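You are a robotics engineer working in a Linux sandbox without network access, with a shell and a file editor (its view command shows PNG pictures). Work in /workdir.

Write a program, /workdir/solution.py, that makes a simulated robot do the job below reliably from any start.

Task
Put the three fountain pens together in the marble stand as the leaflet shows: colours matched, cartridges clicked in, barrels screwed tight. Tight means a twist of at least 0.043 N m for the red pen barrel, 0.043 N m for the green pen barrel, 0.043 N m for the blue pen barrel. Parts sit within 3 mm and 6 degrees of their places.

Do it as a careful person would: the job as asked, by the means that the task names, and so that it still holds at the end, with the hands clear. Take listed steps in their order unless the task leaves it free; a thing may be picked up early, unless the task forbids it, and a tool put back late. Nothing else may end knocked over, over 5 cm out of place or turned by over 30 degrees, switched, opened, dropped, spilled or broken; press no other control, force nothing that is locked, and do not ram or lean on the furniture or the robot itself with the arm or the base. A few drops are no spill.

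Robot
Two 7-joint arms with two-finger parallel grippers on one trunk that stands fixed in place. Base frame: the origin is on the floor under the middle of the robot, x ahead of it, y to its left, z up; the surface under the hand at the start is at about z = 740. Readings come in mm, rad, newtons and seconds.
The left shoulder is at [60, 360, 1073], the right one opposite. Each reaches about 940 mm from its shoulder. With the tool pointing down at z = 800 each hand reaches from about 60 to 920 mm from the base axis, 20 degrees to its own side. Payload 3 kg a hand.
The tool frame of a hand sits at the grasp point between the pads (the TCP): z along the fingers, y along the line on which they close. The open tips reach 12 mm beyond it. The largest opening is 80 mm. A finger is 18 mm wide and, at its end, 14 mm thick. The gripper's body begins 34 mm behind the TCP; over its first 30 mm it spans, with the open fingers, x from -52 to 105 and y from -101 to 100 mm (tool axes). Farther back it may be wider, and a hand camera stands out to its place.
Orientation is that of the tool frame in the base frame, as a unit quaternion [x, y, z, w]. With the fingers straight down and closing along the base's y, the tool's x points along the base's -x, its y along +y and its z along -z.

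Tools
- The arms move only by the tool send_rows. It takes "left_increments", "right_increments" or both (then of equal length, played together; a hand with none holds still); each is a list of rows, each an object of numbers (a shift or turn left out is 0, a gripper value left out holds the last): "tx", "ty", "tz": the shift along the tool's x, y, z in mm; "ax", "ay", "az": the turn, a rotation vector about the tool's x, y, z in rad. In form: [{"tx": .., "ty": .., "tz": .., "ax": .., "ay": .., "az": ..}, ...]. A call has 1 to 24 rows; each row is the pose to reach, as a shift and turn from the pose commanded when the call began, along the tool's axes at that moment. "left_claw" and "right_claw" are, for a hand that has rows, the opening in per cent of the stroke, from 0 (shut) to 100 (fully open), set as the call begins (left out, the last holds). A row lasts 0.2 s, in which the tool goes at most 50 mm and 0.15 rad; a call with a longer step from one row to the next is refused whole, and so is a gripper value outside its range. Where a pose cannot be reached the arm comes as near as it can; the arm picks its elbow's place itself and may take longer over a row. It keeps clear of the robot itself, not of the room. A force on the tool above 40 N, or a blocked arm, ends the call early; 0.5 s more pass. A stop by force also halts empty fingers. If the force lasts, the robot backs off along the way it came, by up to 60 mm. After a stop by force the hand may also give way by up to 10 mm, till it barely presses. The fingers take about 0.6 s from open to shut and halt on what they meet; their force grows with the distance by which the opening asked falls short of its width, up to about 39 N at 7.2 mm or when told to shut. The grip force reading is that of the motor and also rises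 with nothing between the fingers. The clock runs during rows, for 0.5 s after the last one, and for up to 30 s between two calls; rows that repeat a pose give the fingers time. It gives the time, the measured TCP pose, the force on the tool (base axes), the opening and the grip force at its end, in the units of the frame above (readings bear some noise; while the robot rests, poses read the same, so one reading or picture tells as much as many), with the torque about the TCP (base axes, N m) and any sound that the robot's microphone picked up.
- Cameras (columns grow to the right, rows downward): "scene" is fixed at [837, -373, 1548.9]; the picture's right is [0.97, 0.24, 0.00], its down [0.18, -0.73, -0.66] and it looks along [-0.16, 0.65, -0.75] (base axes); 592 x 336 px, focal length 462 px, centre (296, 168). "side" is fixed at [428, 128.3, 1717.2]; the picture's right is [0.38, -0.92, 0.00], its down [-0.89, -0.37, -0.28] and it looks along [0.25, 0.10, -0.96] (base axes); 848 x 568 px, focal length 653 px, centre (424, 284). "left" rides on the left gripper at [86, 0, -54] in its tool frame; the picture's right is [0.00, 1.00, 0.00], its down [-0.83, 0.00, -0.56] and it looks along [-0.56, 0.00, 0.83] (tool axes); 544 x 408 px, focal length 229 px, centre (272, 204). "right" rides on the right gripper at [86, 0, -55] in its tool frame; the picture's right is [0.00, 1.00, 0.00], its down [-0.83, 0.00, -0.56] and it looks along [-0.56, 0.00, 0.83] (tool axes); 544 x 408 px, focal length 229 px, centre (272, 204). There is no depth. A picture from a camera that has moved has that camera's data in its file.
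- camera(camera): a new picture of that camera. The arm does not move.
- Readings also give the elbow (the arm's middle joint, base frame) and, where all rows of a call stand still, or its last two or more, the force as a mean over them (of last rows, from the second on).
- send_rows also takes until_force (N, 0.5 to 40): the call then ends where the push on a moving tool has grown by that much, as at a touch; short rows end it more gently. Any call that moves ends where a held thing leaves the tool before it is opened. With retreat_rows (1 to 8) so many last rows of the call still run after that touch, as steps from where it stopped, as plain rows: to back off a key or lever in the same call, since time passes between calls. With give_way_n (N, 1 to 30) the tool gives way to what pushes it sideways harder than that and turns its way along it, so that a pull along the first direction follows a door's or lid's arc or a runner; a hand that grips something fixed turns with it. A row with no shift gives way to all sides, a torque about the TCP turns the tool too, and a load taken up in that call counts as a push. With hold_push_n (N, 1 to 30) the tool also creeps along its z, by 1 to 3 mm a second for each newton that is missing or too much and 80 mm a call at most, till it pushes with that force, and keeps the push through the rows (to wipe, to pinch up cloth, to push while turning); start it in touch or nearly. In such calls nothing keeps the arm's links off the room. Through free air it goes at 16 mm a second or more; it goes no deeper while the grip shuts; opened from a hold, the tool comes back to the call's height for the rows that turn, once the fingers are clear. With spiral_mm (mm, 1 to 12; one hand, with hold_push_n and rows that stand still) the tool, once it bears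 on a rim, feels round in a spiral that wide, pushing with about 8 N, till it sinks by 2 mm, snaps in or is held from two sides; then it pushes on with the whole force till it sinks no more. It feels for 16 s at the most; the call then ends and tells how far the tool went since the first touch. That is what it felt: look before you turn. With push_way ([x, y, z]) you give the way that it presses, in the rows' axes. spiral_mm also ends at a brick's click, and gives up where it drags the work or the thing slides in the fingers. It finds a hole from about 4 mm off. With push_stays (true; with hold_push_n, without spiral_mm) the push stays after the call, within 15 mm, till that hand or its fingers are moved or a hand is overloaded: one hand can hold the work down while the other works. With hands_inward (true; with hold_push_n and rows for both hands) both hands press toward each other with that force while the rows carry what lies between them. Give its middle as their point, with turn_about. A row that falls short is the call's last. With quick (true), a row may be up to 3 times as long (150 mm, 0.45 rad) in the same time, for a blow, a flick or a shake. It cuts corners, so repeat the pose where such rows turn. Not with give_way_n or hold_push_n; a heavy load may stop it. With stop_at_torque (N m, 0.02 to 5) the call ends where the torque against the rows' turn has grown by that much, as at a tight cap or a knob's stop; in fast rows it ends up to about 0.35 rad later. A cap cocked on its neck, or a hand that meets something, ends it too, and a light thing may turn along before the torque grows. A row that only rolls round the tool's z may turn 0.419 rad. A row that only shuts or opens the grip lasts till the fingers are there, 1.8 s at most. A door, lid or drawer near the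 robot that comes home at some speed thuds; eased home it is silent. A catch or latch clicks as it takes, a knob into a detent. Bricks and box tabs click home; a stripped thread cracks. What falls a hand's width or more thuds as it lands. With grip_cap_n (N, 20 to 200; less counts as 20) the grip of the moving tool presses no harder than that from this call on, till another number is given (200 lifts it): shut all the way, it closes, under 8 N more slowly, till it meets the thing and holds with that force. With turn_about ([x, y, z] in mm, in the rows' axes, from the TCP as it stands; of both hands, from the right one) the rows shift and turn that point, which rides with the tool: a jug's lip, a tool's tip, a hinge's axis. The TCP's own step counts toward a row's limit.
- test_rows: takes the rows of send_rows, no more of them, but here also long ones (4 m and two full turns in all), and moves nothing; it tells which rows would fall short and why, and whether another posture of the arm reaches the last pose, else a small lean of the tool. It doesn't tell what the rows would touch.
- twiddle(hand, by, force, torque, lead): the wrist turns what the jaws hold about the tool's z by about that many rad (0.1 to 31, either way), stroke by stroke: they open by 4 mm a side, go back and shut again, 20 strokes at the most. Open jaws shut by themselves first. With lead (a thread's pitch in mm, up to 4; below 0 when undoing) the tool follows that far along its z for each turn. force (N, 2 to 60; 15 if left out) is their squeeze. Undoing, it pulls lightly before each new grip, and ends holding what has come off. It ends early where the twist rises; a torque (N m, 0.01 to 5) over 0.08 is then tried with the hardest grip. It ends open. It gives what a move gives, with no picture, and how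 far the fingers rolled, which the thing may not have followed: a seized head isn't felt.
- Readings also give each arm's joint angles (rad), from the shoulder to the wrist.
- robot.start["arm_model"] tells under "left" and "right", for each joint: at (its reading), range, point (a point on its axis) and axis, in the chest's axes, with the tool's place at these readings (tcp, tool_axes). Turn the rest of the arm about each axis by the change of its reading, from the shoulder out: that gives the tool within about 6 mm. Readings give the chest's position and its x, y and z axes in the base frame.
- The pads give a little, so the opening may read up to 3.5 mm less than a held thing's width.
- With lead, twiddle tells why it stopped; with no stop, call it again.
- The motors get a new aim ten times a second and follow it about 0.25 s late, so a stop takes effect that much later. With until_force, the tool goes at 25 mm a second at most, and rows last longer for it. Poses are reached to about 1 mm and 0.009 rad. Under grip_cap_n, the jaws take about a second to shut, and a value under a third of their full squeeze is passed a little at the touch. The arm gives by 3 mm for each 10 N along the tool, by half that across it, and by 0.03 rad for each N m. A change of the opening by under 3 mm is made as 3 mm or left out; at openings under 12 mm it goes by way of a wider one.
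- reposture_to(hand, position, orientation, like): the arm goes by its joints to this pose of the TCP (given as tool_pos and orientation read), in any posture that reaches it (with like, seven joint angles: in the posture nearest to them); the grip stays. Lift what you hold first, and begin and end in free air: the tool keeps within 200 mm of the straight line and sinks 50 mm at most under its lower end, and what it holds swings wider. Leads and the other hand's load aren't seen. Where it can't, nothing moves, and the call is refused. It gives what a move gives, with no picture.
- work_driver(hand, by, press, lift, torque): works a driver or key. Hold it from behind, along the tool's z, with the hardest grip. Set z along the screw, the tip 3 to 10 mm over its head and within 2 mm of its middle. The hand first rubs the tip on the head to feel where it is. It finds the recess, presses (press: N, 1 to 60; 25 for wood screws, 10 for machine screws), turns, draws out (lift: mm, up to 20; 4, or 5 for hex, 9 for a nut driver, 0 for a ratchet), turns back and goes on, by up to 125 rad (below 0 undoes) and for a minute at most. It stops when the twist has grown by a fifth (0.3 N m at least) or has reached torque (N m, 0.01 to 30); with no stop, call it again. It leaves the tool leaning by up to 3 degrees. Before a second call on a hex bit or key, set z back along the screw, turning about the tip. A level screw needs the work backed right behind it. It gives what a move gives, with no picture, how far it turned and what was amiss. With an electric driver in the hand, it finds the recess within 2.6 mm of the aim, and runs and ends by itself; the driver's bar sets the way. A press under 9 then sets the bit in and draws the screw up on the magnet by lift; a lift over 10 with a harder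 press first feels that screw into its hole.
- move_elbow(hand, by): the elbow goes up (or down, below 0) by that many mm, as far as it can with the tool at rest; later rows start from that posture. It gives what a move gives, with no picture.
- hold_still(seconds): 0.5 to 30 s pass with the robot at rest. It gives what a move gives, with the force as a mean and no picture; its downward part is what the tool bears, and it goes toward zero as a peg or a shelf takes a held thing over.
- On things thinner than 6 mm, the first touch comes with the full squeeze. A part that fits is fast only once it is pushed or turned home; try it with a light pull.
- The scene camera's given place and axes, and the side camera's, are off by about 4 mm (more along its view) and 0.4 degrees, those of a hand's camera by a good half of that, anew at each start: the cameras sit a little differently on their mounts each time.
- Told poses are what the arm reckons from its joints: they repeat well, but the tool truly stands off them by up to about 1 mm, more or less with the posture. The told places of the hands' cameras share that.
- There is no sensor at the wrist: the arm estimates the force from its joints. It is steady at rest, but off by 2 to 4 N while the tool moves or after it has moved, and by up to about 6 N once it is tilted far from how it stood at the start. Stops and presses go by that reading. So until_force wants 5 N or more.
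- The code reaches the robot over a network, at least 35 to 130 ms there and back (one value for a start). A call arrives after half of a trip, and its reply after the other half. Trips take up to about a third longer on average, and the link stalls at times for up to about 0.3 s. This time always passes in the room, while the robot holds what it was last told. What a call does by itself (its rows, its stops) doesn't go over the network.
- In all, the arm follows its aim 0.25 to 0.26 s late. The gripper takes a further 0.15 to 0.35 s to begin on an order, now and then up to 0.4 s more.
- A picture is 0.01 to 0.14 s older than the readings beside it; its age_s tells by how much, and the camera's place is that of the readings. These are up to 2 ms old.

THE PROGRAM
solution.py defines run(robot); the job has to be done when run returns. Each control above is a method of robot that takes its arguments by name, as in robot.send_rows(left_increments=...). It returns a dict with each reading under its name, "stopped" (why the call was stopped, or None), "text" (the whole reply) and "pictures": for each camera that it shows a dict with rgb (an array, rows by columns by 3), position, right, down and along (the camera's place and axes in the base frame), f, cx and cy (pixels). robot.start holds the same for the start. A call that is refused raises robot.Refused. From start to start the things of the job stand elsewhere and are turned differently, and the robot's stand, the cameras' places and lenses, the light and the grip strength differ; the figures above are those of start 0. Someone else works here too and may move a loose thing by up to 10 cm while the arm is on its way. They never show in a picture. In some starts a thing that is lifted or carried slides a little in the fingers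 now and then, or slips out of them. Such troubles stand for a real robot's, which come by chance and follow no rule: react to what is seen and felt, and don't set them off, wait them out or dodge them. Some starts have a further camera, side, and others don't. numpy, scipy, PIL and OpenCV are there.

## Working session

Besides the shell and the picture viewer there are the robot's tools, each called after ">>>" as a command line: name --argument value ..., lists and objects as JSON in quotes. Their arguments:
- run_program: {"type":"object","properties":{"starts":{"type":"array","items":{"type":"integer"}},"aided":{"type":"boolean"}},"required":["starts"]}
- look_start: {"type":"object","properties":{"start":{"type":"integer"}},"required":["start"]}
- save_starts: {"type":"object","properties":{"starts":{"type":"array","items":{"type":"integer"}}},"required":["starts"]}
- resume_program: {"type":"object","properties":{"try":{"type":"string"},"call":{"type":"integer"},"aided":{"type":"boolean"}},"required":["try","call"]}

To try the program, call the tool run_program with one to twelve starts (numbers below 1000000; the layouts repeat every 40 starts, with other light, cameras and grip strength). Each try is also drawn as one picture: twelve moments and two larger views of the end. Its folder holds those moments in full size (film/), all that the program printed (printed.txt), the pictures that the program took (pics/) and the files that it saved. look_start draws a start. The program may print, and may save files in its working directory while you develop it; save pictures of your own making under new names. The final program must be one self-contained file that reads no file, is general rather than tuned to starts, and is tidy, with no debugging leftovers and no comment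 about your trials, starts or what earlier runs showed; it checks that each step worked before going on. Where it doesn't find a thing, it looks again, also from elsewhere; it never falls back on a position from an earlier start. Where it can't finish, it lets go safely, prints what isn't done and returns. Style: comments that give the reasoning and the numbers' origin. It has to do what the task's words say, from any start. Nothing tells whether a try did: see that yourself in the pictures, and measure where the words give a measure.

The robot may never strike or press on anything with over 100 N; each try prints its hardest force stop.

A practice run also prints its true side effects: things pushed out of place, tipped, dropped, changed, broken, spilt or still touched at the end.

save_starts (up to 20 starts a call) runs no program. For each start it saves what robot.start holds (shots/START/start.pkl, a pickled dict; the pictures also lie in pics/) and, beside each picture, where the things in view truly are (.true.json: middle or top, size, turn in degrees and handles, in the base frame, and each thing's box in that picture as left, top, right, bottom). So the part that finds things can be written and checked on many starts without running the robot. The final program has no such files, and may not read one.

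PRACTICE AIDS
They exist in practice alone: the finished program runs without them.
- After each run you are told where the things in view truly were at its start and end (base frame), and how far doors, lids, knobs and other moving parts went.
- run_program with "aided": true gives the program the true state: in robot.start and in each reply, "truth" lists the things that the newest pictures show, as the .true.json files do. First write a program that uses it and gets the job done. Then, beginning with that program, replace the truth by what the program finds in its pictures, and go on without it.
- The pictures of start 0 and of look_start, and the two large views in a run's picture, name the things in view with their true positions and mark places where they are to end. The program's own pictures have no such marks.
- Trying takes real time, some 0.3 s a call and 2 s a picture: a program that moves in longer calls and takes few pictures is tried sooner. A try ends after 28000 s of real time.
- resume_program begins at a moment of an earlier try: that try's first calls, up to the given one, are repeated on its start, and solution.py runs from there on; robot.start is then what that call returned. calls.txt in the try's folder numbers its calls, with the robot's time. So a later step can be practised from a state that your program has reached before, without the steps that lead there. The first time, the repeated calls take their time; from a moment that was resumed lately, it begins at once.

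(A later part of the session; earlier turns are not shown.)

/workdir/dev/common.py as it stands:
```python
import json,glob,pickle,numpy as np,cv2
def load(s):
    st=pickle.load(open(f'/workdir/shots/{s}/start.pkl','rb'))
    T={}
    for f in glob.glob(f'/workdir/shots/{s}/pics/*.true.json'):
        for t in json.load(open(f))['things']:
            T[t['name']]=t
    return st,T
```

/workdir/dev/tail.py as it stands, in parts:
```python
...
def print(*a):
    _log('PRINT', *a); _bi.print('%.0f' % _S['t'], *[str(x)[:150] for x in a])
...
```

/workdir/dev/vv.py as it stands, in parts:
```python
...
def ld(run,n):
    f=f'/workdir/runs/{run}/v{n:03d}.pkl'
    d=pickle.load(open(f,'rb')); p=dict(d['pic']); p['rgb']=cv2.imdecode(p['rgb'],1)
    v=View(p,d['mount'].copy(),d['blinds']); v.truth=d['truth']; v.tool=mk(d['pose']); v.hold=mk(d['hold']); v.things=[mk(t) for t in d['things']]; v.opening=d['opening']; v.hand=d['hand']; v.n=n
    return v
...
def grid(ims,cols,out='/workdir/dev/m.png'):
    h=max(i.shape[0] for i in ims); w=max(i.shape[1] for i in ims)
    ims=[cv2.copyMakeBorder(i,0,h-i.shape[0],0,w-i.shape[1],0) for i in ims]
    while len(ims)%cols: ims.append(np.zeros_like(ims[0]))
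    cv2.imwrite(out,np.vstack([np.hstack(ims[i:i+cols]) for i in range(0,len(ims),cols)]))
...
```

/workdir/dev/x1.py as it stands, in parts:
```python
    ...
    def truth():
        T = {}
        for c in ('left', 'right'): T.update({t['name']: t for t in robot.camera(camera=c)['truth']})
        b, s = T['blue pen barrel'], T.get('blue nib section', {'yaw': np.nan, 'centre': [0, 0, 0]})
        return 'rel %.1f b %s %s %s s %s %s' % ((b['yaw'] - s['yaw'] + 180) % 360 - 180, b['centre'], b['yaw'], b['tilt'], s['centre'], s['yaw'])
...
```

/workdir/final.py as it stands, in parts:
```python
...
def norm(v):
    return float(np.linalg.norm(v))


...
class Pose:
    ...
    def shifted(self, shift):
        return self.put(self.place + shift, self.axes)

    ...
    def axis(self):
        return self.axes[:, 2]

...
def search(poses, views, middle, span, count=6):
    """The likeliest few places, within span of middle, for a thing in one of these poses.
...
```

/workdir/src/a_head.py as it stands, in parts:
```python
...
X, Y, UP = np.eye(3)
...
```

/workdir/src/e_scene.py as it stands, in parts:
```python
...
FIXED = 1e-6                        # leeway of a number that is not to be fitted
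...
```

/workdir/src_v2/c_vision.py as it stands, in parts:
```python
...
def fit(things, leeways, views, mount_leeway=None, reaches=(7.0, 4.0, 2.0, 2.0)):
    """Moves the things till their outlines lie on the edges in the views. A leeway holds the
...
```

>>> resume_program --try "020_start23" --call 387 --aided true

```text
start 23: the program ran to its end; ended at 670 s after 97 calls; force stops 0; side effects: none; picture: runs/032_start23/film.png
truly, at the start (base frame, mm): marble pen stand middle [670.0, -447.0, 771.0], turned 60.0 degrees; red nib section middle [740.0, -177.0, 761.0], turned -103.0 degrees; green nib section middle [763.0, -80.0, 761.0], turned -103.0 degrees; blue nib section middle [751.0, -129.0, 761.0], turned -103.0 degrees; red ink cartridge middle [537.0, -253.0, 775.0], turned 138.0 degrees; red pen barrel middle [541.0, -323.0, 805.0], turned 138.0 degrees; green ink cartridge middle [503.0, -290.0, 775.0], turned 138.0 degrees; green pen barrel middle [607.0, -249.0, 805.0], turned 138.0 degrees; blue ink cartridge middle [570.0, -215.0, 775.0], turned 138.0 degrees; blue pen barrel middle [574.0, -286.0, 805.0], turned 138.0 degrees; dispenser cheek middle [385.0, -562.0, 766.0], turned -142.0 degrees; dispenser cheek middle [453.0, -544.0, 766.0], turned -128.0 degrees; spindle knob middle [318.0, -629.0, 756.0], turned 135.0 degrees; tape spindle middle [247.0, -700.0, 809.0], turned 135.0 degrees; tape rail middle [495.0, -636.0, 752.0], turned -140.0 degrees; peg block middle [555.0, -269.0, 759.0], turned -132.0 degrees
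truly, at the end (base frame, mm): marble pen stand middle [670.0, -447.0, 771.0], turned 60.0 degrees; red nib section middle [636.0, -505.0, 797.0], turned -147.0 degrees; green nib section middle [670.0, -447.0, 797.0], turned -90.0 degrees; blue nib section middle [704.0, -388.0, 797.0], turned 139.0 degrees; red ink cartridge middle [636.0, -505.0, 846.0], turned 109.0 degrees; red pen barrel middle [541.0, -323.0, 805.0], turned 138.0 degrees; green ink cartridge middle [670.0, -447.0, 846.0], turned 167.0 degrees; green pen barrel middle [607.0, -249.0, 805.0], turned 138.0 degrees; blue ink cartridge middle [704.0, -388.0, 846.0], turned 64.0 degrees; blue pen barrel middle [704.0, -388.0, 860.0], turned 5.0 degrees; leaflet middle [867.0, -506.0, 873.0], turned -135.0 degrees; peg block middle [555.0, -269.0, 759.0], turned -132.0 degrees; shop door middle [546.0, 404.0, 999.0], turned to 0.0 degrees (shut 0.0, open 100.0); pen rest middle [760.0, -130.0, 749.0], turned -103.0 degrees; dispenser cheek middle [453.0, -544.0, 766.0], turned -128.0 degrees; tape rail middle [495.0, -636.0, 752.0], turned -140.0 degrees
truly, parts that move: shop door turns from 0 (shut) to 100 (open) degrees: 0 at the start, 0 to 0 on the way, 0 at the end; shop door lever turns from 0 (shut) to 40 (open) degrees: -0 at the start, -0 to -0 on the way, -0 at the end
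-134 -134 z890 g43
undo -98 z890 g43 then F 0 ['-108 z891 g43', '-108 z891 g43']
undo -62 z890 g43 then F 6 ['-117 z891 g43', '-116 z891 g43']
undo -72 z890 g43 then F 10 ['-122 z891 g43', '-123 z891 g43']
undo -79 z891 g43 then F 14 ['-132 z891 g43', '-134 z890 g43']
undo -99 z890 g43 then F 18 ['-134 z890 g43', '-134 z890 g43']
```

```bash
cd /workdir; cat dev/vv.py dev/ed.py; cat dev/sim.py | head -120
```

```text
import sys,glob,pickle,time
exec(''.join(open('/workdir/src/'+f).read() for f in ('a_head.py','b_kit.py','c_vision.py','d_arm.py','e_scene.py')))
np.set_printoptions(suppress=True,precision=2,linewidth=200)
def mk(d):
    if not d: return None
    t=Thing.__new__(Thing) if 'kind' in d else Pose.__new__(Pose); t.__dict__.update(d); return t
def ld(run,n):
    f=f'/workdir/runs/{run}/v{n:03d}.pkl'
    d=pickle.load(open(f,'rb')); p=dict(d['pic']); p['rgb']=cv2.imdecode(p['rgb'],1)
    v=View(p,d['mount'].copy(),d['blinds']); v.truth=d['truth']; v.tool=mk(d['pose']); v.hold=mk(d['hold']); v.things=[mk(t) for t in d['things']]; v.opening=d['opening']; v.hand=d['hand']; v.n=n
    return v
def draw(view,things,sc=3,crop=None,edges=True):
    im=cv2.resize(view.rgb[...,::-1].astype(np.uint8),None,fx=sc,fy=sc,interpolation=cv2.INTER_CUBIC)
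    for t in things:
        e=Edges(t,view,2.0)
        eye=t.local(view.pose().place)
        for c,o,pr in t.shapes():
            for p in view.project(t.place+(outline(pr,eye-o,1.0)[0]+o)@t.axes.T):
                if abs(p).max()<2000: cv2.circle(im,tuple((p*sc).astype(int).tolist()),1,(255,255,0),-1)
        if edges:
          for p in e.found: cv2.circle(im,tuple((p*sc).astype(int).tolist()),1,(0,255,255),-1)
    if crop: im=im[crop[1]*sc:crop[3]*sc,crop[0]*sc:crop[2]*sc].copy()
    cv2.putText(im,'v%d'%view.n,(4,16),0,0.5,(0,255,255),1)
    return im
def grid(ims,cols,out='/workdir/dev/m.png'):
    h=max(i.shape[0] for i in ims); w=max(i.shape[1] for i in ims)
    ims=[cv2.copyMakeBorder(i,0,h-i.shape[0],0,w-i.shape[1],0) for i in ims]
    while len(ims)%cols: ims.append(np.zeros_like(ims[0]))
    cv2.imwrite(out,np.vstack([np.hstack(ims[i:i+cols]) for i in range(0,len(ims),cols)]))
def allthings(v): return v.things+([v.tool@v.hold] if v.hold else [])
if __name__=='__main__':
    run=sys.argv[1]; cols=int(sys.argv[2]); sc=int(sys.argv[3]); crop=list(map(int,sys.argv[4].split(',')))
    V=[ld(run,int(n)) for n in sys.argv[5:]]
    grid([draw(v,allthings(v),sc,crop) for v in V],cols)
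def sub(f,a,b):
    f='/workdir/'+f; s=open(f).read(); assert s.count(a)==1,(f,a[:80],s.count(a)); open(f,'w').write(s.replace(a,b))
def cut(f,a,b,new):
    f='/workdir/'+f; s=open(f).read(); assert s.count(a)==1,(f,a,s.count(a)); i=s.index(a); j=s.index(b,i+1) if b else len(s); open(f,'w').write(s[:i]+new+s[j:])
"""Kinematic dry run of the real program on a layout, with the true places; reports the nearest approach to wall and things."""
import sys,time
from common import load
exec(open('/workdir/final.py').read())
from vt import true_things
np.set_printoptions(suppress=True,precision=0,linewidth=250)
WALL={10:598,23:648,27:548,28:548}
def run_layout(s,verbose=False):
    st,T=load(s)
    class R: start=st; Refused=ValueError
    try: TT=[Thing(t.kind,t.colour,t.place,t.axes,t.sunk) for t in true_things(T)]
    except KeyError: return print(s,'incomplete truth')
    TT[0].place[2]=RING_HEIGHT
    rot=s in (7,9,23,35); n=unit(np.array([1,1,0.])) if rot else Y
    wall=WALL[s] if s in WALL else n@level(np.array(T['shop door lever']['centre']))-24
    lever=np.array([[x,wall-54,1021] for x in range(358,430,20)])@(turn(-np.pi/4*UP) if rot else np.eye(3)).T
    WA=WALL;j=Job(R); sc=j.scene; worst={}; phase=['start']; out=[]; calls=[0]
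    def check(arm,joints):
        place,axes,points,_=arm.forward(joints)
        for p,a,pt in zip(place,axes,points):
            P=Pose(p,a); H=P.carry(corners(hand_boxes(26.))).reshape(-1,3)
            links=np.linspace(pt[3],pt[5],6)
            v={'wall':min(wall-(H@n).max(),wall-(links@n).max()-70),
               'lever':min(clearance(P,26.,np.c_[lever,np.full(4,8)]),np.linalg.norm(links[:,None]-lever,axis=2).min()-78),
               'table':min(H[32:,2].min(),links[:,2].min()-70)-TABLE}
            if sc.stand and phase[0].startswith('~'):
                B=np.vstack([t.balls() for t in sc.things()]); v['kit']=min(clearance(P,26.,B),(np.linalg.norm(links[:,None]-B[:,:3],axis=2)-B[:,3]).min()-70)
            o=j.other(arm)
            if o.hold and phase[0].startswith('~'): v['load']=clearance(P,26.,(o.pose@o.hold).balls())
            for k,x in v.items():
                if x<worst.get(k,(1e9,))[0]: worst[k]=(x,arm.hand[0]+' '+phase[0])
    def setp(arm,pose,joints): arm.pose=arm.aim=pose; arm.joints=joints; arm.stopped=None; calls[0]+=1
    def follow(arm,poses,**o):
        js=arm.joints[None]; c=[0]
        for i in range(0,len(poses),9):
            a,b=arm.postures(poses[i:i+9],np.tile(js[-1],(len(poses[i:i+9]),1))); js=np.vstack([js,a]); c=np.r_[c,b]
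        pass; check(arm,js[::2]); check(arm,js[-1:])
        if np.isinf(c).any(): out.append('!short(%s)'%phase[0]) if '!short(%s)'%phase[0] not in out else 0
        setp(arm,poses[-1],js[-1])
        if arm.hand+'_claw' in o: arm.opening=max(o[arm.hand+'_claw']*.8,6)
        arm.clicked|='hold_push_n' in o
        return True
    def reposture(arm,goal,joints):
        old=phase[0]
        if not old.startswith('screw'): phase[0]='~'+old
        check(arm,np.linspace(arm.joints,joints,7)); phase[0]=old; setp(arm,goal,joints)
    Arm.follow=follow; Arm.reposture=reposture; Arm.look=lambda a:None
    G=globals(); G['confirm']=lambda t,v:t; G['fit']=lambda t,*a,**k:t; G['agreement']=lambda *a:1
    G['find']=lambda poses,*a:[TT[0]]
    def adopt(self,names,views,middle):
        for t in TT[1:]:
            if t.name in names: self.note(t)
    Scene.adopt=adopt
    def gs(): j.mark_room(TT[0].place); return TT[0].place
    j.guess_stand=gs
    def pd(*a):
        r=PD(*a); out.append('DRAG%s'%r[2]); drag.append(r[2]); return r
    drag=[]; G['plan_drag']=pd; sv=j.survey
    def survey():
        while drag: TT[0].place=TT[0].place+drag.pop()
        sv()
    j.survey=survey
    def desc(p,a): return '%s%d/%d'%(a.hand[0],np.degrees(np.arccos(min(1,-p.axis[2])))+.5,np.degrees((bearing(-p.axes[:,0])-bearing(a.outward(p.place))+np.pi)%(2*np.pi)-np.pi))
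    def wrap(name,fn=None):
        f=getattr(j,name)
        def g(*a):
            phase[0]=name+':'+cur[0]
            if fn: fn(*a)
            return f(*a)
        setattr(j,name,g)
    cur=['']
    def m(name): cur[0]=name[0][0]+name[1][0]; out.append('|'+cur[0])
    wrap('complete',m); wrap('pick'); wrap('pull_stand'); wrap('hand_over'); wrap('screw'); wrap('survey')
    f0=j.insert
    def ins(arm,goal):
        phase[0]='insert:'+cur[0]; feel=Arm.feel
        def fl(a,*legs):
            if len(legs)==4: legs=legs[:3]+((legs[3][0].shifted(7*UP),2),)
            return feel(a,*legs)
        Arm.feel=fl
        try: f0(arm,goal)
        finally: Arm.feel=feel
        out.append('>'+desc(arm.pose,arm))
    j.insert=ins
    def pf(*a):
        r=PF(*a); out.append(desc(a[2]@r[1],r[0])); return r
    G['plan_fetch']=pf
    def pm(*a):
        r=PM(*a); q=(r@a[1].hold).place
        if r is not a[1].aim: out.append('M%d,%d,%d'%tuple(q))
        return r
    def ps(*a):
        arm,stroke=PS(*a); out.append('S'+desc(sc.seat(('barrel',a[2]))@stroke[0],arm)+'x%d'%((len(stroke)-1)*7.5)); return arm,stroke
    G['plan_meeting']=pm; G['plan_stroke']=ps; G['ATTEMPTS']=2; G['print']=lambda *a:out.append('!'+' '.join(map(str,a)))
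    t0=time.time()
    try: j.work()
    except Trouble as e: pass
    phase[0]='park'
    for a in j.arms: j.park(a)
    del G['print']
    print(s,' '.join('%s %.0f(%s)'%(k,*v) for k,v in worst.items()),'%.0fs'%(time.time()-t0),' '.join(o for o in out if verbose or o[0]=='!'),flush=True)
PM,PS,PF,PD=plan_meeting,plan_stroke,plan_fetch,plan_drag
v='-v' in sys.argv
for s in sys.argv[1:]:
    if s!='-v': run_layout(int(s),v)
```

```bash
cd /workdir/dev; cat > gap.py <<'E'
from vv import *
import os
rows=[]
for run in sorted(glob.glob('/workdir/runs/020_*')):
    run=os.path.basename(run); out=[]
    for f in sorted(glob.glob(f'/workdir/runs/{run}/v*.pkl'))[30:]:
        v=ld(run,int(f[-7:-4]))
        for t in v.things:
            if t.kind=='barrel' and t.pivot:
                x=v.truth.get(t.colour+' pen barrel')
                d=np.hypot(*(v.tool.place-t.place)[:2])
                if not x or d>15 or v.hold: continue
                g=t.shifted(-1.5*UP)
                s,=fit([g],[np.array([.7,.7,4,.03,.03,FIXED])],[v])
                rows.append((s.place[2]-x['centre'][2],x['centre'][2],v.tool.place[2],v.tool.axis[2]))
                out.append('%.1f/%d'%(s.place[2]-800,x['centre'][2]-800))
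    print(run[4:],' '.join(out))
r=np.array(rows); print(r[:,0].mean(),r[:,0].std(),len(r))
E
python3 gap.py; python3 vv.py 020_start3 4 3 190,60,360,300 $(grep -A75 " screw " ../runs/020_start3/log.txt | grep -o "look left v[0-9]*" | head -4 | sed 's/.*v//')
```

```text
start0 61.7/63 63.3/63 60.9/60 61.4/63 61.5/63 62.4/63 58.6/60 61.6/63 63.0/63 63.0/63 63.9/60
start1 63.6/63 62.5/63 65.6/63 61.4/60 61.5/63 60.2/63 60.2/63 59.0/60 63.8/63 63.8/63 63.3/63 62.2/60
start12 61.9/63 63.7/63 60.9/60 60.2/63 58.7/63 59.2/63 57.1/60 63.1/63 59.9/63 60.9/63 58.3/60
start23 64.5/63 58.1/63 57.8/63 56.6/60 59.9/63 56.7/63 56.4/63 56.0/60 60.3/63 60.8/63 61.3/63 61.1/63 61.3/63 61.5/63 61.0/63
start25 65.1/63 65.4/63 65.9/63 63.7/60 62.1/63 61.7/63 62.3/63 60.6/60 63.1/63 62.9/63 64.2/63 61.6/60
start3 61.7/63 64.7/63 64.1/63 63.0/60 61.5/63 59.4/63 60.2/63 57.3/60 60.6/63 60.6/63 61.5/63 58.6/60
start4 62.5/63 63.2/63 63.4/63 62.0/60 60.1/63 65.7/63 65.2/63 60.1/60 69.7/63 67.2/63 64.8/63 65.1/60
start6 63.7/63 62.4/63 63.5/63 61.5/60 63.0/63 61.6/63 62.2/63 58.9/60 63.2/63 64.6/63 65.2/63 63.6/60
start7 58.3/63 62.9/63 62.1/63 62.6/63 63.0/63 62.9/63 61.2/63 64.0/63 63.0/63 63.8/63 61.1/60
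start9 58.2/63 57.3/63 57.2/63 57.5/63 56.6/63 59.1/63 62.8/63 63.3/63 63.8/63 59.9/60 62.1/63 59.1/63 58.7/63 55.9/60
-0.7553352092175935 2.5029653781303542 122
```

View /workdir/dev/m.png

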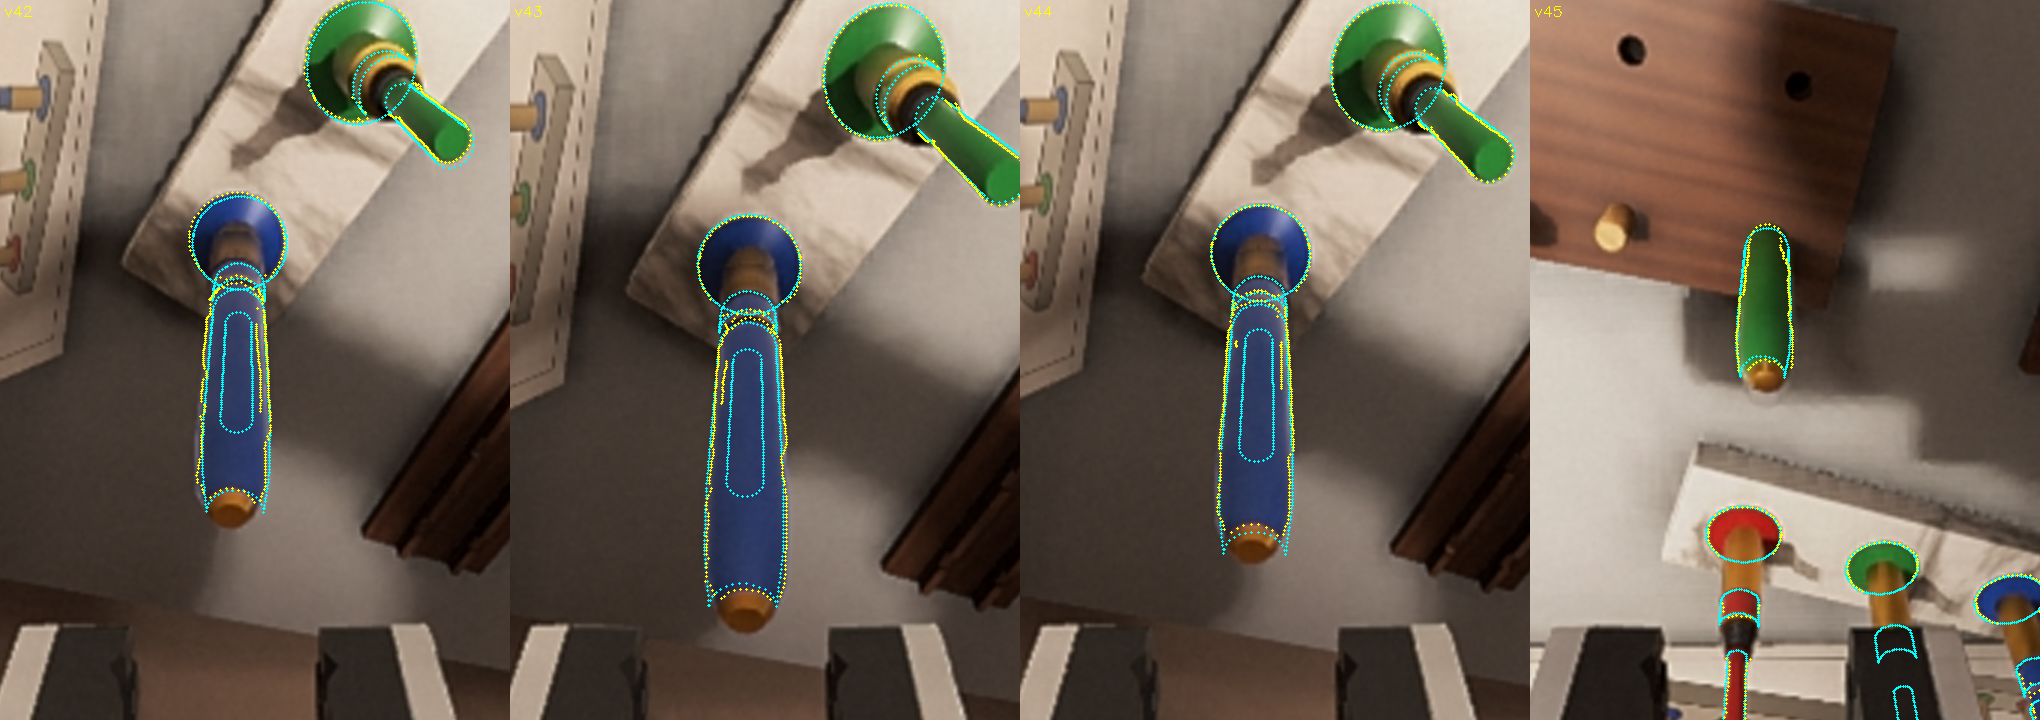

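```bash
cd /workdir; cat runs/020_start7/printed.txt | cut -c1-200; n=$(grep -n "could not move" runs/020_start7/log.txt | head -1 | cut -d: -f1); sed -n "$((n-12)),$((n))p" runs/020_start7/log.txt | cut -c1-250
```

```text
369 the green cartridge came to rest 10 mm above its seat
407 the green cartridge came to rest -33 mm above its seat
431 the green cartridge came to rest -7 mm above its seat
455 the green cartridge came to rest -7 mm above its seat
479 the green cartridge came to rest -7 mm above its seat
503 the green cartridge came to rest -7 mm above its seat
594 the right hand could not move: row 1 steps farther than a row can; nothing moved
627 the right hand could not move: row 1 steps farther than a row can; nothing moved
660 the right hand could not move: row 1 steps farther than a row can; nothing moved
693 the right hand could not move: row 1 steps farther than a row can; nothing moved
725 the right hand could not move: row 1 steps farther than a row can; nothing moved
758 the right hand could not move: row 1 steps farther than a row can; nothing moved
939 not done: green cartridge, green barrel, blue barrel
end t=939 calls=748 pics=103 real=1317 cpu=68
 580.1 #517       r repo [] [ 861.3 -182.6  973.2] z[ 31.  49. -82.] x[-94.  30. -17.] F [-0.1  0.3  0.7] Mz 0.01 w 26.0 elb -294.1 q4 1.23
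 582.9 #518       r repo [] [ 864.3 -198.5  941.9] z[ 37.  65. -67.] x[34. 58. 74.] F [-0.6  0.6  1.3] Mz 0.09 w 26.0 elb -304.0 q4 1.28
 582.9 #519    look right v69
 582.9 #519   confirm OK stand@[ 846.9 -212.1  762.5]/[ -0.   0. 100.] moved [ 0.3  0.1 -0. ] a 0.84 l 0.68 ERR [ 0.9 -1.1 -8.5] true [846.0, -211.0, 771.0] tilt 0 yaw 53.0
 585.8 #520       r send [3, 8.0] [ 886.8 -160.2  929.2] z[ 37.  64. -67.] x[33. 58. 74.] F [-1.3  0.6  1.8] Mz -0.12 w 26.0 elb -293.0 q4 1.10
 585.8 #521    look right v70
 585.8 #521   confirm OK stand@[ 846.7 -212.1  762.6]/[ -0.   0. 100.] moved [-0.2 -0.   0. ] a 0.74 l 0.14 ERR [ 0.7 -1.1 -8.4] true [846.0, -211.0, 771.0] tilt 0 yaw 53.0
 588.1 #522       r send [5, 8.0] [ 886.7 -159.7  889.6] z[ 37.  64. -67.] x[33. 58. 74.] F [-0.9  1.2  2.1] Mz -0.02 w 26.0 elb -293.1 q4 1.07
 589.3 #523       r send [1, 0.0] [ 886.7 -159.8  889.6] z[ 37.  64. -67.] x[33. 58. 74.] F [-0.8  1.1  2.2] Mz -0.04 w 14.3 elb -293.1 q4 1.07
 591.9 #524       r send [18, 20] [ 886.  -158.2  888.8] z[ 72.  23. -66.] x[63. 20. 75.] F [-1.   1.2 19.9] Mz 0.02 w 14.3 elb -220.0 q4 1.22 right hand out of reach, approached as far as the arm can: row 10 (row 10: joint 7 at its end (1 is at the 
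 592.9 #525       r send [1] [ 885.  -158.9  888.6] z[ 71.  22. -67.] x[64. 20. 75.] F [0.7 1.9 3.6] Mz 0.04 w 13.9 elb -193.0 q4 1.22
 593.8 #526       r send [1, 32.5] [ 884.9 -159.2  887.3] z[ 71.  22. -67.] x[64. 20. 75.] F [0.7 2.1 2. ] Mz 0.05 w 26.0 elb -193.0 q4 1.21
 593.8 #527 PRINT the right hand could not move: row 1 steps farther than a row can; nothing moved
```

```bash
cd /workdir; n=$(grep -n "came to rest" runs/020_start7/log.txt | head -1 | cut -d: -f1); sed -n "$((n-19)),$((n+1))p" runs/020_start7/log.txt | cut -c1-260
```

```text
 341.9 #294       r send [8] [ 594.3 -210.6  953.2] z[ 10. -18. -98.] x[-49.  85. -21.] F [0.6 2.2 0.5] Mz -0.01 w 6.2 elb -307.1 q4 2.21
 341.9 #295    WATCH first right green cartridge [ 7.1  0.6 25.3] prior [ 5.2  0.  27.1] tilt 0 exp 0
 341.9 #295 insert right hand [ 846.  -212.3  873.6] z[ 20.   5. -98.] x[-94. -25. -21.]
 343.9 #296       r repo [] [ 719.4 -214.9  968.1] z[ 15.  -9. -99.] x[-90.  41. -17.] F [-0.6  2.5  0.6] Mz 0.27 w 6.2 elb -292.0 q4 1.79
 345.9 #298       r repo [] [ 846.3 -212.4  954. ] z[ 20.   5. -98.] x[-94. -26. -20.] F [-0.1  1.7  0.4] Mz -0.02 w 6.2 elb -289.1 q4 1.18
 345.9 #300    look right v32
 345.9 #300   hold green cartridge@[ 4.9 -0.7 27.1]/[-21.   0. -98.] agree 0.93 ERR [ 2.2  0.1 -0.5] true [845.0, -213.0, 927.0] tilt 0 yaw -166.0
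 345.9 #300   confirm OK stand@[ 845.6 -211.7  762.7]/[ -0.   0. 100.] moved [-1.   0.4 -0. ] a 0.75 l 0.65 ERR [-0.4 -0.7 -8.3] true [846.0, -211.0, 771.0] tilt 0 yaw 53.0
 345.9 #300   confirm OK green section@[ 846.2 -211.8  797.7]/[  2.   0. 100.] moved [ 0.6 -0.1  0.7] a 0.28 l 0.95 ERR [-0.8  0.2  0.7] true [847.0, -212.0, 797.0] tilt 0 yaw 96.0
 345.9 #300   mouth [ 846.7 -211.7  828. ] off [  1.1   0.  -18. ]
 349.2 #301       r send [3, 8.0] [ 845.5 -211.2  893.2] z[ 20.   6. -98.] x[-95. -25. -21.] F [0.5 1.1 1.7] Mz 0.16 w 6.2 elb -287.2 q4 1.21
 349.2 #303    look right v33
 349.2 #303   hold green cartridge@[ 5.1 -0.6 27.3]/[-21.   0. -98.] agree 0.92 ERR [ 2.3  0.5 -0.5] true [844.0, -212.0, 866.0] tilt 0 yaw -166.0
 349.2 #303   confirm OK stand@[ 845.9 -211.7  762.6]/[ -0.   0. 100.] moved [ 0.3  0.  -0. ] a 0.80 l 0.71 ERR [-0.1 -0.7 -8.4] true [846.0, -211.0, 771.0] tilt 0 yaw 53.0
 349.2 #303   confirm OK green section@[ 846.3 -212.   797.5]/[  1.   0. 100.] moved [ 0.4 -0.3  0.5] a 0.48 l 1.00 ERR [-0.7 -0.   0.5] true [847.0, -212.0, 797.0] tilt 0 yaw 96.0
 349.2 #303   mouth [ 846.5 -212.   828. ] off [  0.6  -0.3 -18. ]
 351.8 #304       r send [14, 8.0] [ 845.6 -211.1  884.7] z[ 20.   6. -98.] x[-95. -25. -21.] F [0.4 1.7 2. ] Mz 0.09 w 6.2 elb -286.9 q4 1.21 stopped in row 9 (right hand): the force on the tool changed by as much as was asked; the commanded pose now lies on 
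 369.0 #306       r send [2, 8.0, 4] [ 846.9 -211.1  883.9] z[ 21.   6. -98.] x[-95. -24. -21.] F [0.6 0.  8.4] Mz 0.01 w 6.2 elb -287.2 q4 1.20 the right tool went since the first touch: [1.0, 0.2, -1.1]
 369.0 #307    WATCH CHANGE right green cartridge [ 9.4 -0.  24.5] prior [ 5.2  0.  27.1] tilt 6 exp 0
 369.0 #307 PRINT the green cartridge came to rest 10 mm above its seat
 369.8 #308       r send [1, 0.0] [ 846.9 -211.   883.9] z[ 21.   6. -98.] x[-95. -24. -21.] F [0.7 0.2 8.1] Mz 0.01 w 6.2 elb -287.2 q4 1.21
```

```bash
cd /workdir/dev; python3 vv.py 020_start7 4 3 190,130,360,408 32 33 38 39; cat hold.py | head -40; grep -h -B1 -A1 "8.0, 4\]" ../runs/0{19,20}_*/log.txt | grep "8.0, 4\]" | sed 's/.*\] \[\(.*\)\] z.* w \([0-9.]*\) .*touch:/\1 w\2/' | cut -c1-110; cat ../runs/0{19,20}_*/log.txt | grep -c " insert "
```

```text
from vv import *
N={'section': 'nib section', 'cartridge': 'ink cartridge', 'barrel': 'pen barrel'}
for run in sys.argv[1:]:
  for f in sorted(glob.glob(f'/workdir/runs/{run}/v*.pkl')):
    d=pickle.load(open(f,'rb'))
    if not d['hold']: continue
    h=mk(d['hold']); tool=mk(d['pose']); x=d['truth'].get(f'{h.colour} {N[h.kind]}')
    if not x: print(run,f[-7:-4],h,'unseen'); continue
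    loc=tool.local(np.array(x['centre']))
    print(run,f[-7:-4],d['hand'][0],str(h).ljust(16),'prior',h.place.round(1),'true-prior',(loc-h.place).round(1),'tilt',x['tilt'],'exp %.0f'%np.degrees(np.arccos(min(1,(tool@h).axis[2]))),'yaw',x['yaw'],'w',d['opening'])
824.2 155.2 893.7 w14.2 [0.3, -1.6, -8.7] stopped in row 2 (left hand): it sank and bears again, or is held fr
804.1  31.  874.  w6.1 [1.6, 1.2, -10.7] stopped in row 2 (left hand): it sank and bears again, or is held fro
794.4 163.9 873.7 w6.1 [3.2, -1.7, -10.8] stopped in row 2 (left hand): it sank and bears again, or is held fr
801.   27.6 892.3 w14.2 [-2.2, -1.8, -8.7] stopped in row 2 (left hand): it sank and bears again, or is held f
795.5  97.5 889.2 w14.2 [-1.0, -0.2, -2.1]
791.6 162.7 892.5 w14.2 [-0.2, -2.9, -8.6] stopped in row 2 (left hand): it sank and bears again, or is held f
730.9 183.  884.9 w6.3 [-0.1, 0.0, -1.0]
727.1 184.3 873.2 w6.3 [-4.4, 1.3, -11.6] stopped in row 2 (left hand): it sank and bears again, or is held fr
732.3 249.9 874.1 w6.3 [-4.2, -1.1, -10.9] stopped in row 2 (left hand): it sank and bears again, or is held f
741.2 316.4 874.  w6.3 [-1.4, -1.7, -11.6] stopped in row 2 (left hand): it sank and bears again, or is held f
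732.2 183.5 947.1 w14.1 [-0.4, 0.5, -1.9]
734.3 180.4 901.2 w14.1 [1.5, -3.1, -48.0] stopped in row 2 (left hand): it sank and bears again, or is held f
734.2 183.  901.3 w14.1 [1.7, 0.7, -47.9] stopped in row 2 (left hand): it sank and bears again, or is held fr
733.  179.7 892.  w14.1 [1.2, -3.2, -9.2] stopped in row 2 (left hand): it sank and bears again, or is held fr
744.2 318.9 891.1 w13.9 [-0.1, 0.3, -0.2]
822.1 110.8 892.9 w14.0 [-0.6, 1.3, -8.6] stopped in row 2 (left hand): it sank and bears again, or is held fr
800.8 175.2 891.  w14.0 [-0.9, 0.4, -0.9]
778.9 234.5 948.8 w14.0 [-0.8, -0.2, -0.1]
780.7 238.6 891.2 w14.0 [-0.8, -0.2, -0.9]
 703.5 -387.   889.6 w13.8 [0.4, 0.3, -1.1]
 635.7 -503.6  892.8 w13.8 [0.2, 0.9, -8.7] stopped in row 2 (right hand): it sank and bears again, or is held
822.9 179.3 892.5 w14.1 [1.6, 0.0, -8.6] stopped in row 2 (left hand): it sank and bears again, or is held fro
780.6 231.3 892.7 w14.1 [-0.2, -2.0, -8.8] stopped in row 2 (left hand): it sank and bears again, or is held f
825.2 337.1 873.2 w6.3 [2.8, -0.4, -11.4] stopped in row 2 (left hand): it sank and bears again, or is held fr
782.7 486.9 891.5 w13.9 [1.1, -3.5, -8.9] stopped in row 2 (left hand): it sank and bears again, or is held fr
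822.2 154.6 892.7 w14.2 [-0.8, -2.3, -8.8] stopped in row 2 (left hand): it sank and bears again, or is held f
796.2  94.2 892.4 w14.1 [-0.7, 0.6, -8.8] stopped in row 2 (left hand): it sank and bears again, or is held fr
772.7  30.9 892.3 w14.1 [-0.3, 0.3, -8.7] stopped in row 2 (left hand): it sank and bears again, or is held fr
 846.9 -211.1  883.9 w6.2 [1.0, 0.2, -1.1]
 843.  -217.3  840.3 w6.2 [-3.4, -6.2, -43.6] stopped in row 2 (right hand): it sank and bears again, or is he
 805.9 -264.9  892.6 w13.9 [0.4, -0.4, -8.7] stopped in row 2 (right hand): it sank and bears again, or is hel
 898.9 -199.8  887.6 w14.0 [0.4, 0.3, -2.2]
 833.3 -202.   890.6 w14.0 [-0.4, -0.1, -1.3]
127
```

View /workdir/dev/m.png

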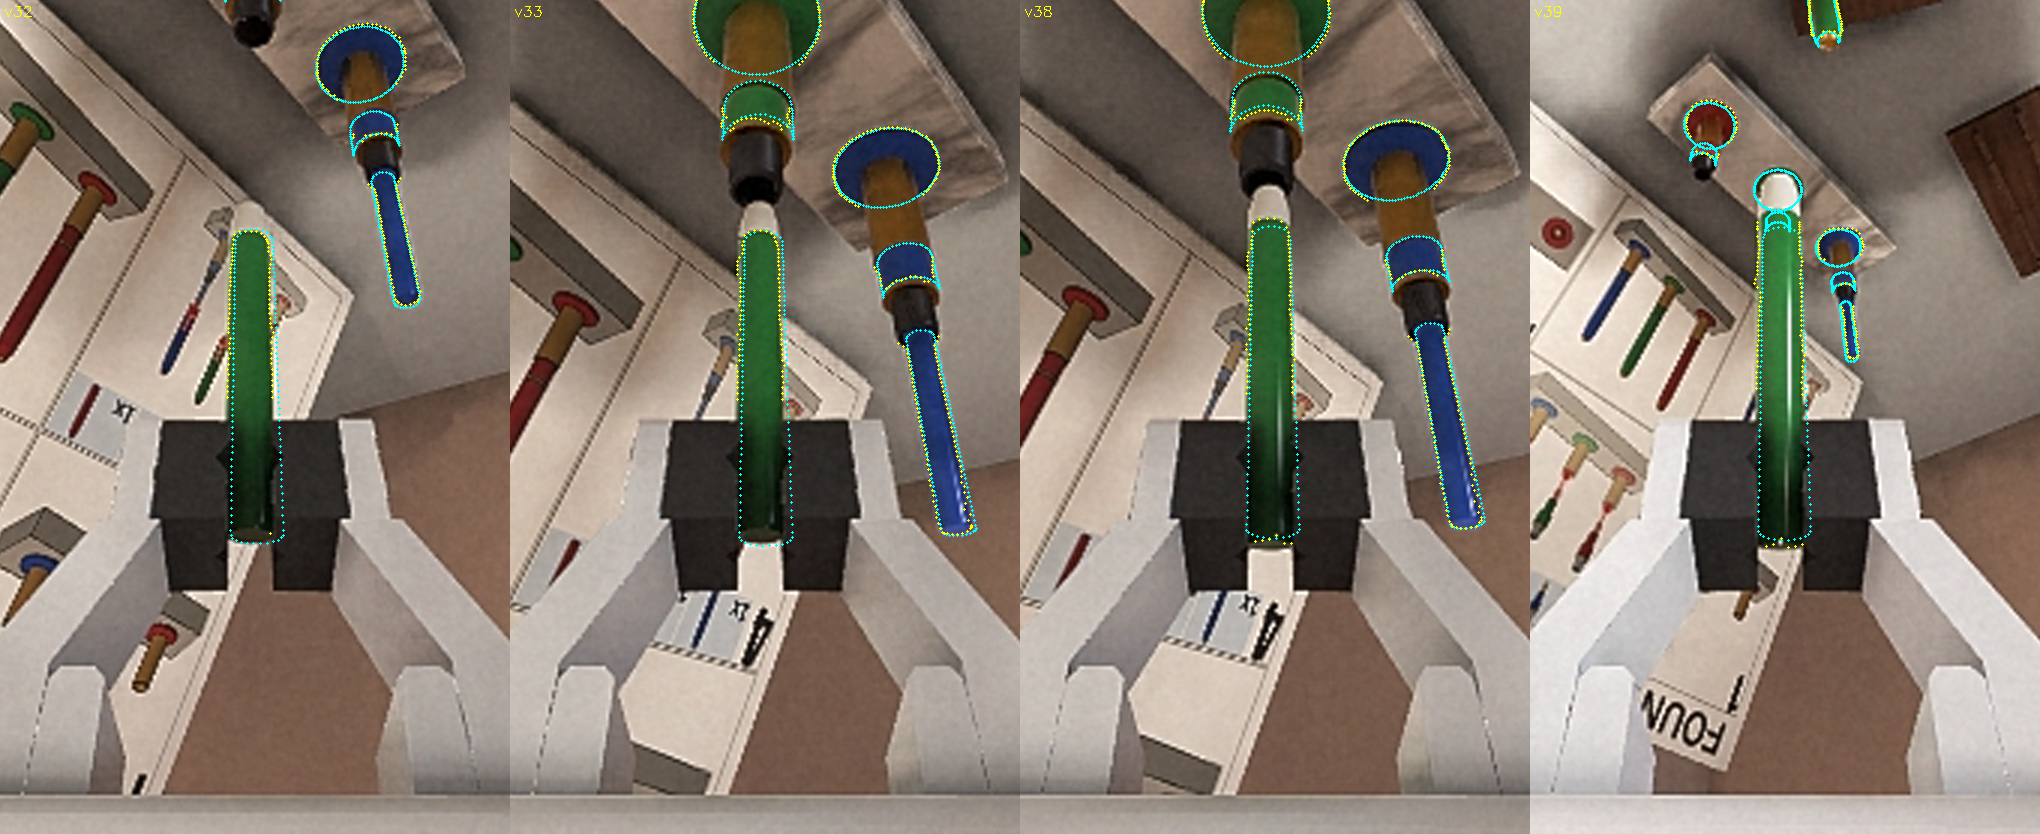

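```bash
cd /workdir; for r in runs/020_*; do awk -v r=${r#runs/020_} '/WATCH first/{k=$0} /WATCH CHANGE/{ if (prev !~ /8.0, 4\]/ && prev !~ /send \[7,/) {print r, substr($0,14,120); print "      after", substr(prev,14,60); print "      was  ", substr(last,14,100)} } /WATCH/{last=$0} /send|repo/{prev=$0}' $r/log.txt; done | head -60; python3 - <<'E'
import glob,numpy as np
for kind in 'fr':
    a=np.array([[float(x) for x in l.split()[2:5]] for f in glob.glob('/workdir/runs/020_*/errs.txt') for l in open(f) if l[0]==kind])
    a=a[np.abs(a).max(1)<3]; print(kind,len(a),a.mean(0).round(2),a.std(0).round(2))
E
```

```text
start1  WATCH CHANGE left red section [ 2.1 -0.8 18.6] prior [ 0.5  0.  19.8] tilt 0 exp 0
      after     l repo [] [731.8 183.3 919.6] z[   0.    0. -100.] x[-97
      was    WATCH first left red section [-0.7  0.2 18.3] prior [ 0.5  0.  19.8] tilt 0 exp 0
start1   WATCH CHANGE left green section [ 1.9 -1.5 19.1] prior [ 0.1 -0.  19.2] tilt 0 exp 0
      after      l send [23, 8.0] [737.9 251.5 816.1] z[  -0.   -0. -100
      was     WATCH first left green section [ 0.3  0.4 19.4] prior [ 0.1 -0.  19.2] tilt 0 exp 0
start1   WATCH CHANGE left red barrel [ 7.2 -0.5 28.1] prior [ 4.9  0.  28. ] tilt 8 exp 0
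      after      l send [1, 0.0] [732.2 183.6 947. ] z[ 21.   0. -98.] x
      was     WATCH CHANGE left red barrel [ 7.3 -0.4 28.2] prior [ 4.9  0.  28. ] tilt 8 exp 0
start1   WATCH CHANGE left red barrel [ 7.1 -0.1 27.4] prior [ 4.9  0.  28. ] tilt 7 exp 0
      after      l send [1] [731.3 184.1 963.3] z[ 21.  -0. -98.] x[-98.
      was     WATCH CHANGE left red barrel [ 7.2 -0.5 28.1] prior [ 4.9  0.  28. ] tilt 8 exp 0
start1   WATCH CHANGE left red barrel [ 7.1 -1.1 27.4] prior [ 4.9  0.  28. ] tilt 7 exp 0
      after      r send [1, 32.5] [ 449.8 -300.  1083.6] z[  -0.    0. -
      was     WATCH CHANGE left red barrel [ 7.1 -0.1 27.4] prior [ 4.9  0.  28. ] tilt 7 exp 0
start1   WATCH CHANGE left red barrel [ 7.1 -1.1 27.4] prior [ 4.9  0.  28. ] tilt 7 exp 0
      after      r send [1] [ 449.8 -300.1 1083.6] z[  -0.    0. -100.] 
      was     WATCH CHANGE left red barrel [ 7.1 -1.1 27.4] prior [ 4.9  0.  28. ] tilt 7 exp 0
start1   WATCH CHANGE left red barrel [ 7.4 -0.8 28.4] prior [ 4.9  0.  28. ] tilt 7 exp 0
      after      l send [1] [731.4 183.8 969.3] z[ 21.  -0. -98.] x[-98.
      was     WATCH CHANGE left red barrel [ 7.1 -1.1 27.4] prior [ 4.9  0.  28. ] tilt 7 exp 0
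start1   WATCH CHANGE left red barrel [ 7.1 -0.7 28.3] prior [ 4.9  0.  28. ] tilt 13 exp 6
      after      l repo [] [ 650.2  229.5 1052.9] z[ 10.  -1. -99.] x[-9
      was     WATCH CHANGE left red barrel [ 7.4 -0.8 28.4] prior [ 4.9  0.  28. ] tilt 7 exp 0
start1   WATCH CHANGE left red barrel [ 6.6 -0.9 28.4] prior [ 4.9  0.  28. ] tilt 19 exp 12
      after      l repo [] [ 570.8  276.8 1137.4] z[  -0.    0. -100.] x
      was     WATCH CHANGE left red barrel [ 7.1 -0.7 28.3] prior [ 4.9  0.  28. ] tilt 13 exp 6
start1   WATCH CHANGE left red barrel [ 7.8 -0.2 28.4] prior [ 4.9  0.  28. ] tilt 19 exp 12
      after      l repo [] [ 620.3  269.7 1097.4] z[   0.   -0. -100.] x
      was     WATCH CHANGE left red barrel [ 6.6 -0.9 28.4] prior [ 4.9  0.  28. ] tilt 19 exp 12
start1   WATCH CHANGE left red barrel [ 6.6 -0.3 28.2] prior [ 4.9  0.  28. ] tilt 19 exp 12
      after      l repo [] [ 620.5  269.3 1097.2] z[   0.   -0. -100.] x
      was     WATCH CHANGE left red barrel [ 7.8 -0.2 28.4] prior [ 4.9  0.  28. ] tilt 19 exp 12
start1   WATCH CHANGE left red barrel [ 6.6 -0.4 28. ] prior [ 4.9  0.  28. ] tilt 19 exp 12
      after      l repo [] [ 620.2  269.3 1097. ] z[   0.   -0. -100.] x
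      was     WATCH CHANGE left red barrel [ 6.6 -0.3 28.2] prior [ 4.9  0.  28. ] tilt 19 exp 12
start1   WATCH CHANGE left red barrel [ 7.  -0.7 28.2] prior [ 4.9  0.  28. ] tilt 7 exp 0
      after      l repo [] [730.8 182.7 968.1] z[ 21.  -0. -98.] x[-98. 
      was     WATCH CHANGE left red barrel [ 6.6 -0.4 28. ] prior [ 4.9  0.  28. ] tilt 19 exp 12
start1   WATCH CHANGE left red barrel [ 6.8 -0.7 27.9] prior [ 4.9  0.  28. ] tilt 7 exp 0
      after      l send [2, 8.0] [730.7 183.7 955.7] z[ 21.  -0. -98.] x
      was     WATCH CHANGE left red barrel [ 7.  -0.7 28.2] prior [ 4.9  0.  28. ] tilt 7 exp 0
start1   WATCH CHANGE left red barrel [ 7.1 -0.5 27.5] prior [ 4.9  0.  28. ] tilt 6 exp 1
      after      l send [24, 8.0] [732.8 183.6 949.4] z[ 22.  -0. -97.] 
      was     WATCH CHANGE left red barrel [ 6.8 -0.7 27.9] prior [ 4.9  0.  28. ] tilt 7 exp 0
start1   WATCH CHANGE left red barrel [ 6.7 -0.6 28.4] prior [ 4.9  0.  28. ] tilt 6 exp 1
      after      l send [1, 0.0] [734.3 180.4 901.2] z[ 22.   1. -98.] x
      was     WATCH CHANGE left red barrel [ 6.7 -0.6 28.4] prior [ 4.9  0.  28. ] tilt 6 exp 1
start1   WATCH CHANGE left red barrel [ 7.4 -0.6 27.9] prior [ 4.9  0.  28. ] tilt 6 exp 1
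      after      l send [2] [734.1 180.4 967.9] z[ 22.   1. -98.] x[-98.
      was     WATCH CHANGE left red barrel [ 6.7 -0.6 28.4] prior [ 4.9  0.  28. ] tilt 6 exp 1
start1   WATCH CHANGE left red barrel [ 7.4 -0.6 27.9] prior [ 4.9  0.  28. ] tilt 6 exp 1
      after      r send [1, 32.5] [ 449.8 -300.  1083.6] z[  -0.    0. -
      was     WATCH CHANGE left red barrel [ 7.4 -0.6 27.9] prior [ 4.9  0.  28. ] tilt 6 exp 1
start1   WATCH CHANGE left red barrel [ 7.4 -0.6 27.9] prior [ 4.9  0.  28. ] tilt 6 exp 1
      after      r send [1] [ 449.8 -300.  1083.6] z[  -0.    0. -100.] 
      was     WATCH CHANGE left red barrel [ 7.4 -0.6 27.9] prior [ 4.9  0.  28. ] tilt 6 exp 1
start1   WATCH CHANGE left red barrel [ 6.9 -0.2 28.2] prior [ 4.9  0.  28. ] tilt 13 exp 6
      after      l repo [] [ 651.9  228.7 1051.8] z[ 11.   0. -99.] x[-9
      was     WATCH CHANGE left red barrel [ 7.4 -0.6 27.9] prior [ 4.9  0.  28. ] tilt 6 exp 1
f 826 [-0.13  0.01 -0.08] [0.38 0.36 0.54]
r 1357 [-0.03 -0.02  0.01] [0.31 0.35 0.34]
```

```bash
cd /workdir; cat > dev/slides.py <<'E'
import re,sys,glob,numpy as np
for f in sys.argv[1:]:
    last=None;prev='';snag=False
    for l in open(f+'/log.txt'):
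        if 'WATCH' in l:
            v=np.array(re.search(r'\[(.*?)\]',l).group(1).split(),float)
            if 'first' in l: snag=False
            elif not snag and np.linalg.norm(v-last)>2.2:
                print(f[-7:],l[:12],' '.join(l.split()[4:7]),(v-last).round(1),'axis pitch',re.search(r'prior (\[.*?\])',l).group(1),l.split('tilt')[1].strip(),'|',' '.join(prev.split()[2:6]))
            last=v
        elif ' send ' in l or ' repo ' in l:
            prev=l; snag|='8.0, 4]' in l
E
python3 dev/slides.py runs/020_* runs/019_*
```

```text
_start1   94.2 #74   left red section [ 2.8 -1.   0.3] axis pitch [ 0.5  0.  19.8] 0 exp 0 | l repo [] [731.8
_start1  174.7 #148  left green section [ 1.6 -1.9 -0.3] axis pitch [ 0.1 -0.  19.2] 0 exp 0 | l send [23, 8.0]
start12  134.4 #110  left green section [-2.5 -0.4  1.1] axis pitch [ 9.4 -0.   7.2] 0 exp 0 | r send [1, 0.0]
start23  235.4 #218  right red section [-1.7  1.7 -0.3] axis pitch [ 0.4 -0.  19.9] 0 exp 0 | r send [3, 8.0]
start23  260.6 #238  right blue cartridge [-0.7 -2.3 -0.7] axis pitch [ 5.5  0.  27.5] 1 exp 0 | r repo [] [
_start6  124.0 #99   left blue section [-0.9  2.   0.2] axis pitch [ 3.5 -0.  21. ] 0 exp 0 | l send [23, 8.0]
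_start6  227.3 #195  left red section [ 0.  -0.7 -2.6] axis pitch [10.  -0.   2.9] 0 exp 0 | r repo [] [538.4
_start6   61.3 #41   left blue section [ 0.  -1.1 -2.3] axis pitch [10.2 -0.   3.4] 1 exp 0 | r repo [] [
_start6  188.8 #170  left green section [ 1.6 -0.2 -2. ] axis pitch [ 9.1 -0.   9.5] 0 exp 0 | r send [1, 32.5]
_start6  222.5 #209  left green section [0.1 1.5 3.3] axis pitch [ 4.1  0.  20.9] 0 exp 0 | l repo [] [798.6
_start6  260.9 #244  left blue cartridge [ 0.5  1.  -3.1] axis pitch [ 4.7 -0.  27. ] 1 exp 1 | l send [7, 30]
_start6  320.9 #297  left green cartridge [ 2.4  0.9 -0.5] axis pitch [ 4.8 -0.  27.5] 2 exp 1 | l send [7, 22]
_start6  322.9 #299  left green cartridge [-1.1  0.  -2. ] axis pitch [ 4.8 -0.  27.5] 0 exp 1 | l send [7, 30]
```

```bash
cd /workdir/dev; python3 - <<'E'
from vv import *
from common import load
ims=[]
for s,h in ((0,'left'),(5,'right'),(11,'left'),(17,'right')):
    st,T=load(s); p=st['pictures'][h]; im=np.asarray(p['rgb'],np.uint8)[200:,60:484,::-1]; print(p['f'],p['cx'],p['cy'],im.shape)
    ims.append(cv2.resize(im,None,fx=2,fy=2,interpolation=cv2.INTER_CUBIC))
for r,n in (('020_start1',5),('020_start7',8)):
    v=ld(r,n); print(v.opening); ims.append(cv2.resize(v.rgb[200:,60:484,::-1].astype(np.uint8),None,fx=2,fy=2,interpolation=cv2.INTER_CUBIC))
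grid(ims,2)
E
```

```text
229.3 272.0 204.0 (208, 424, 3)
229.3 272.0 204.0 (208, 424, 3)
229.3 272.0 204.0 (208, 424, 3)
229.3 272.0 204.0 (208, 424, 3)
80.0
26.0
```

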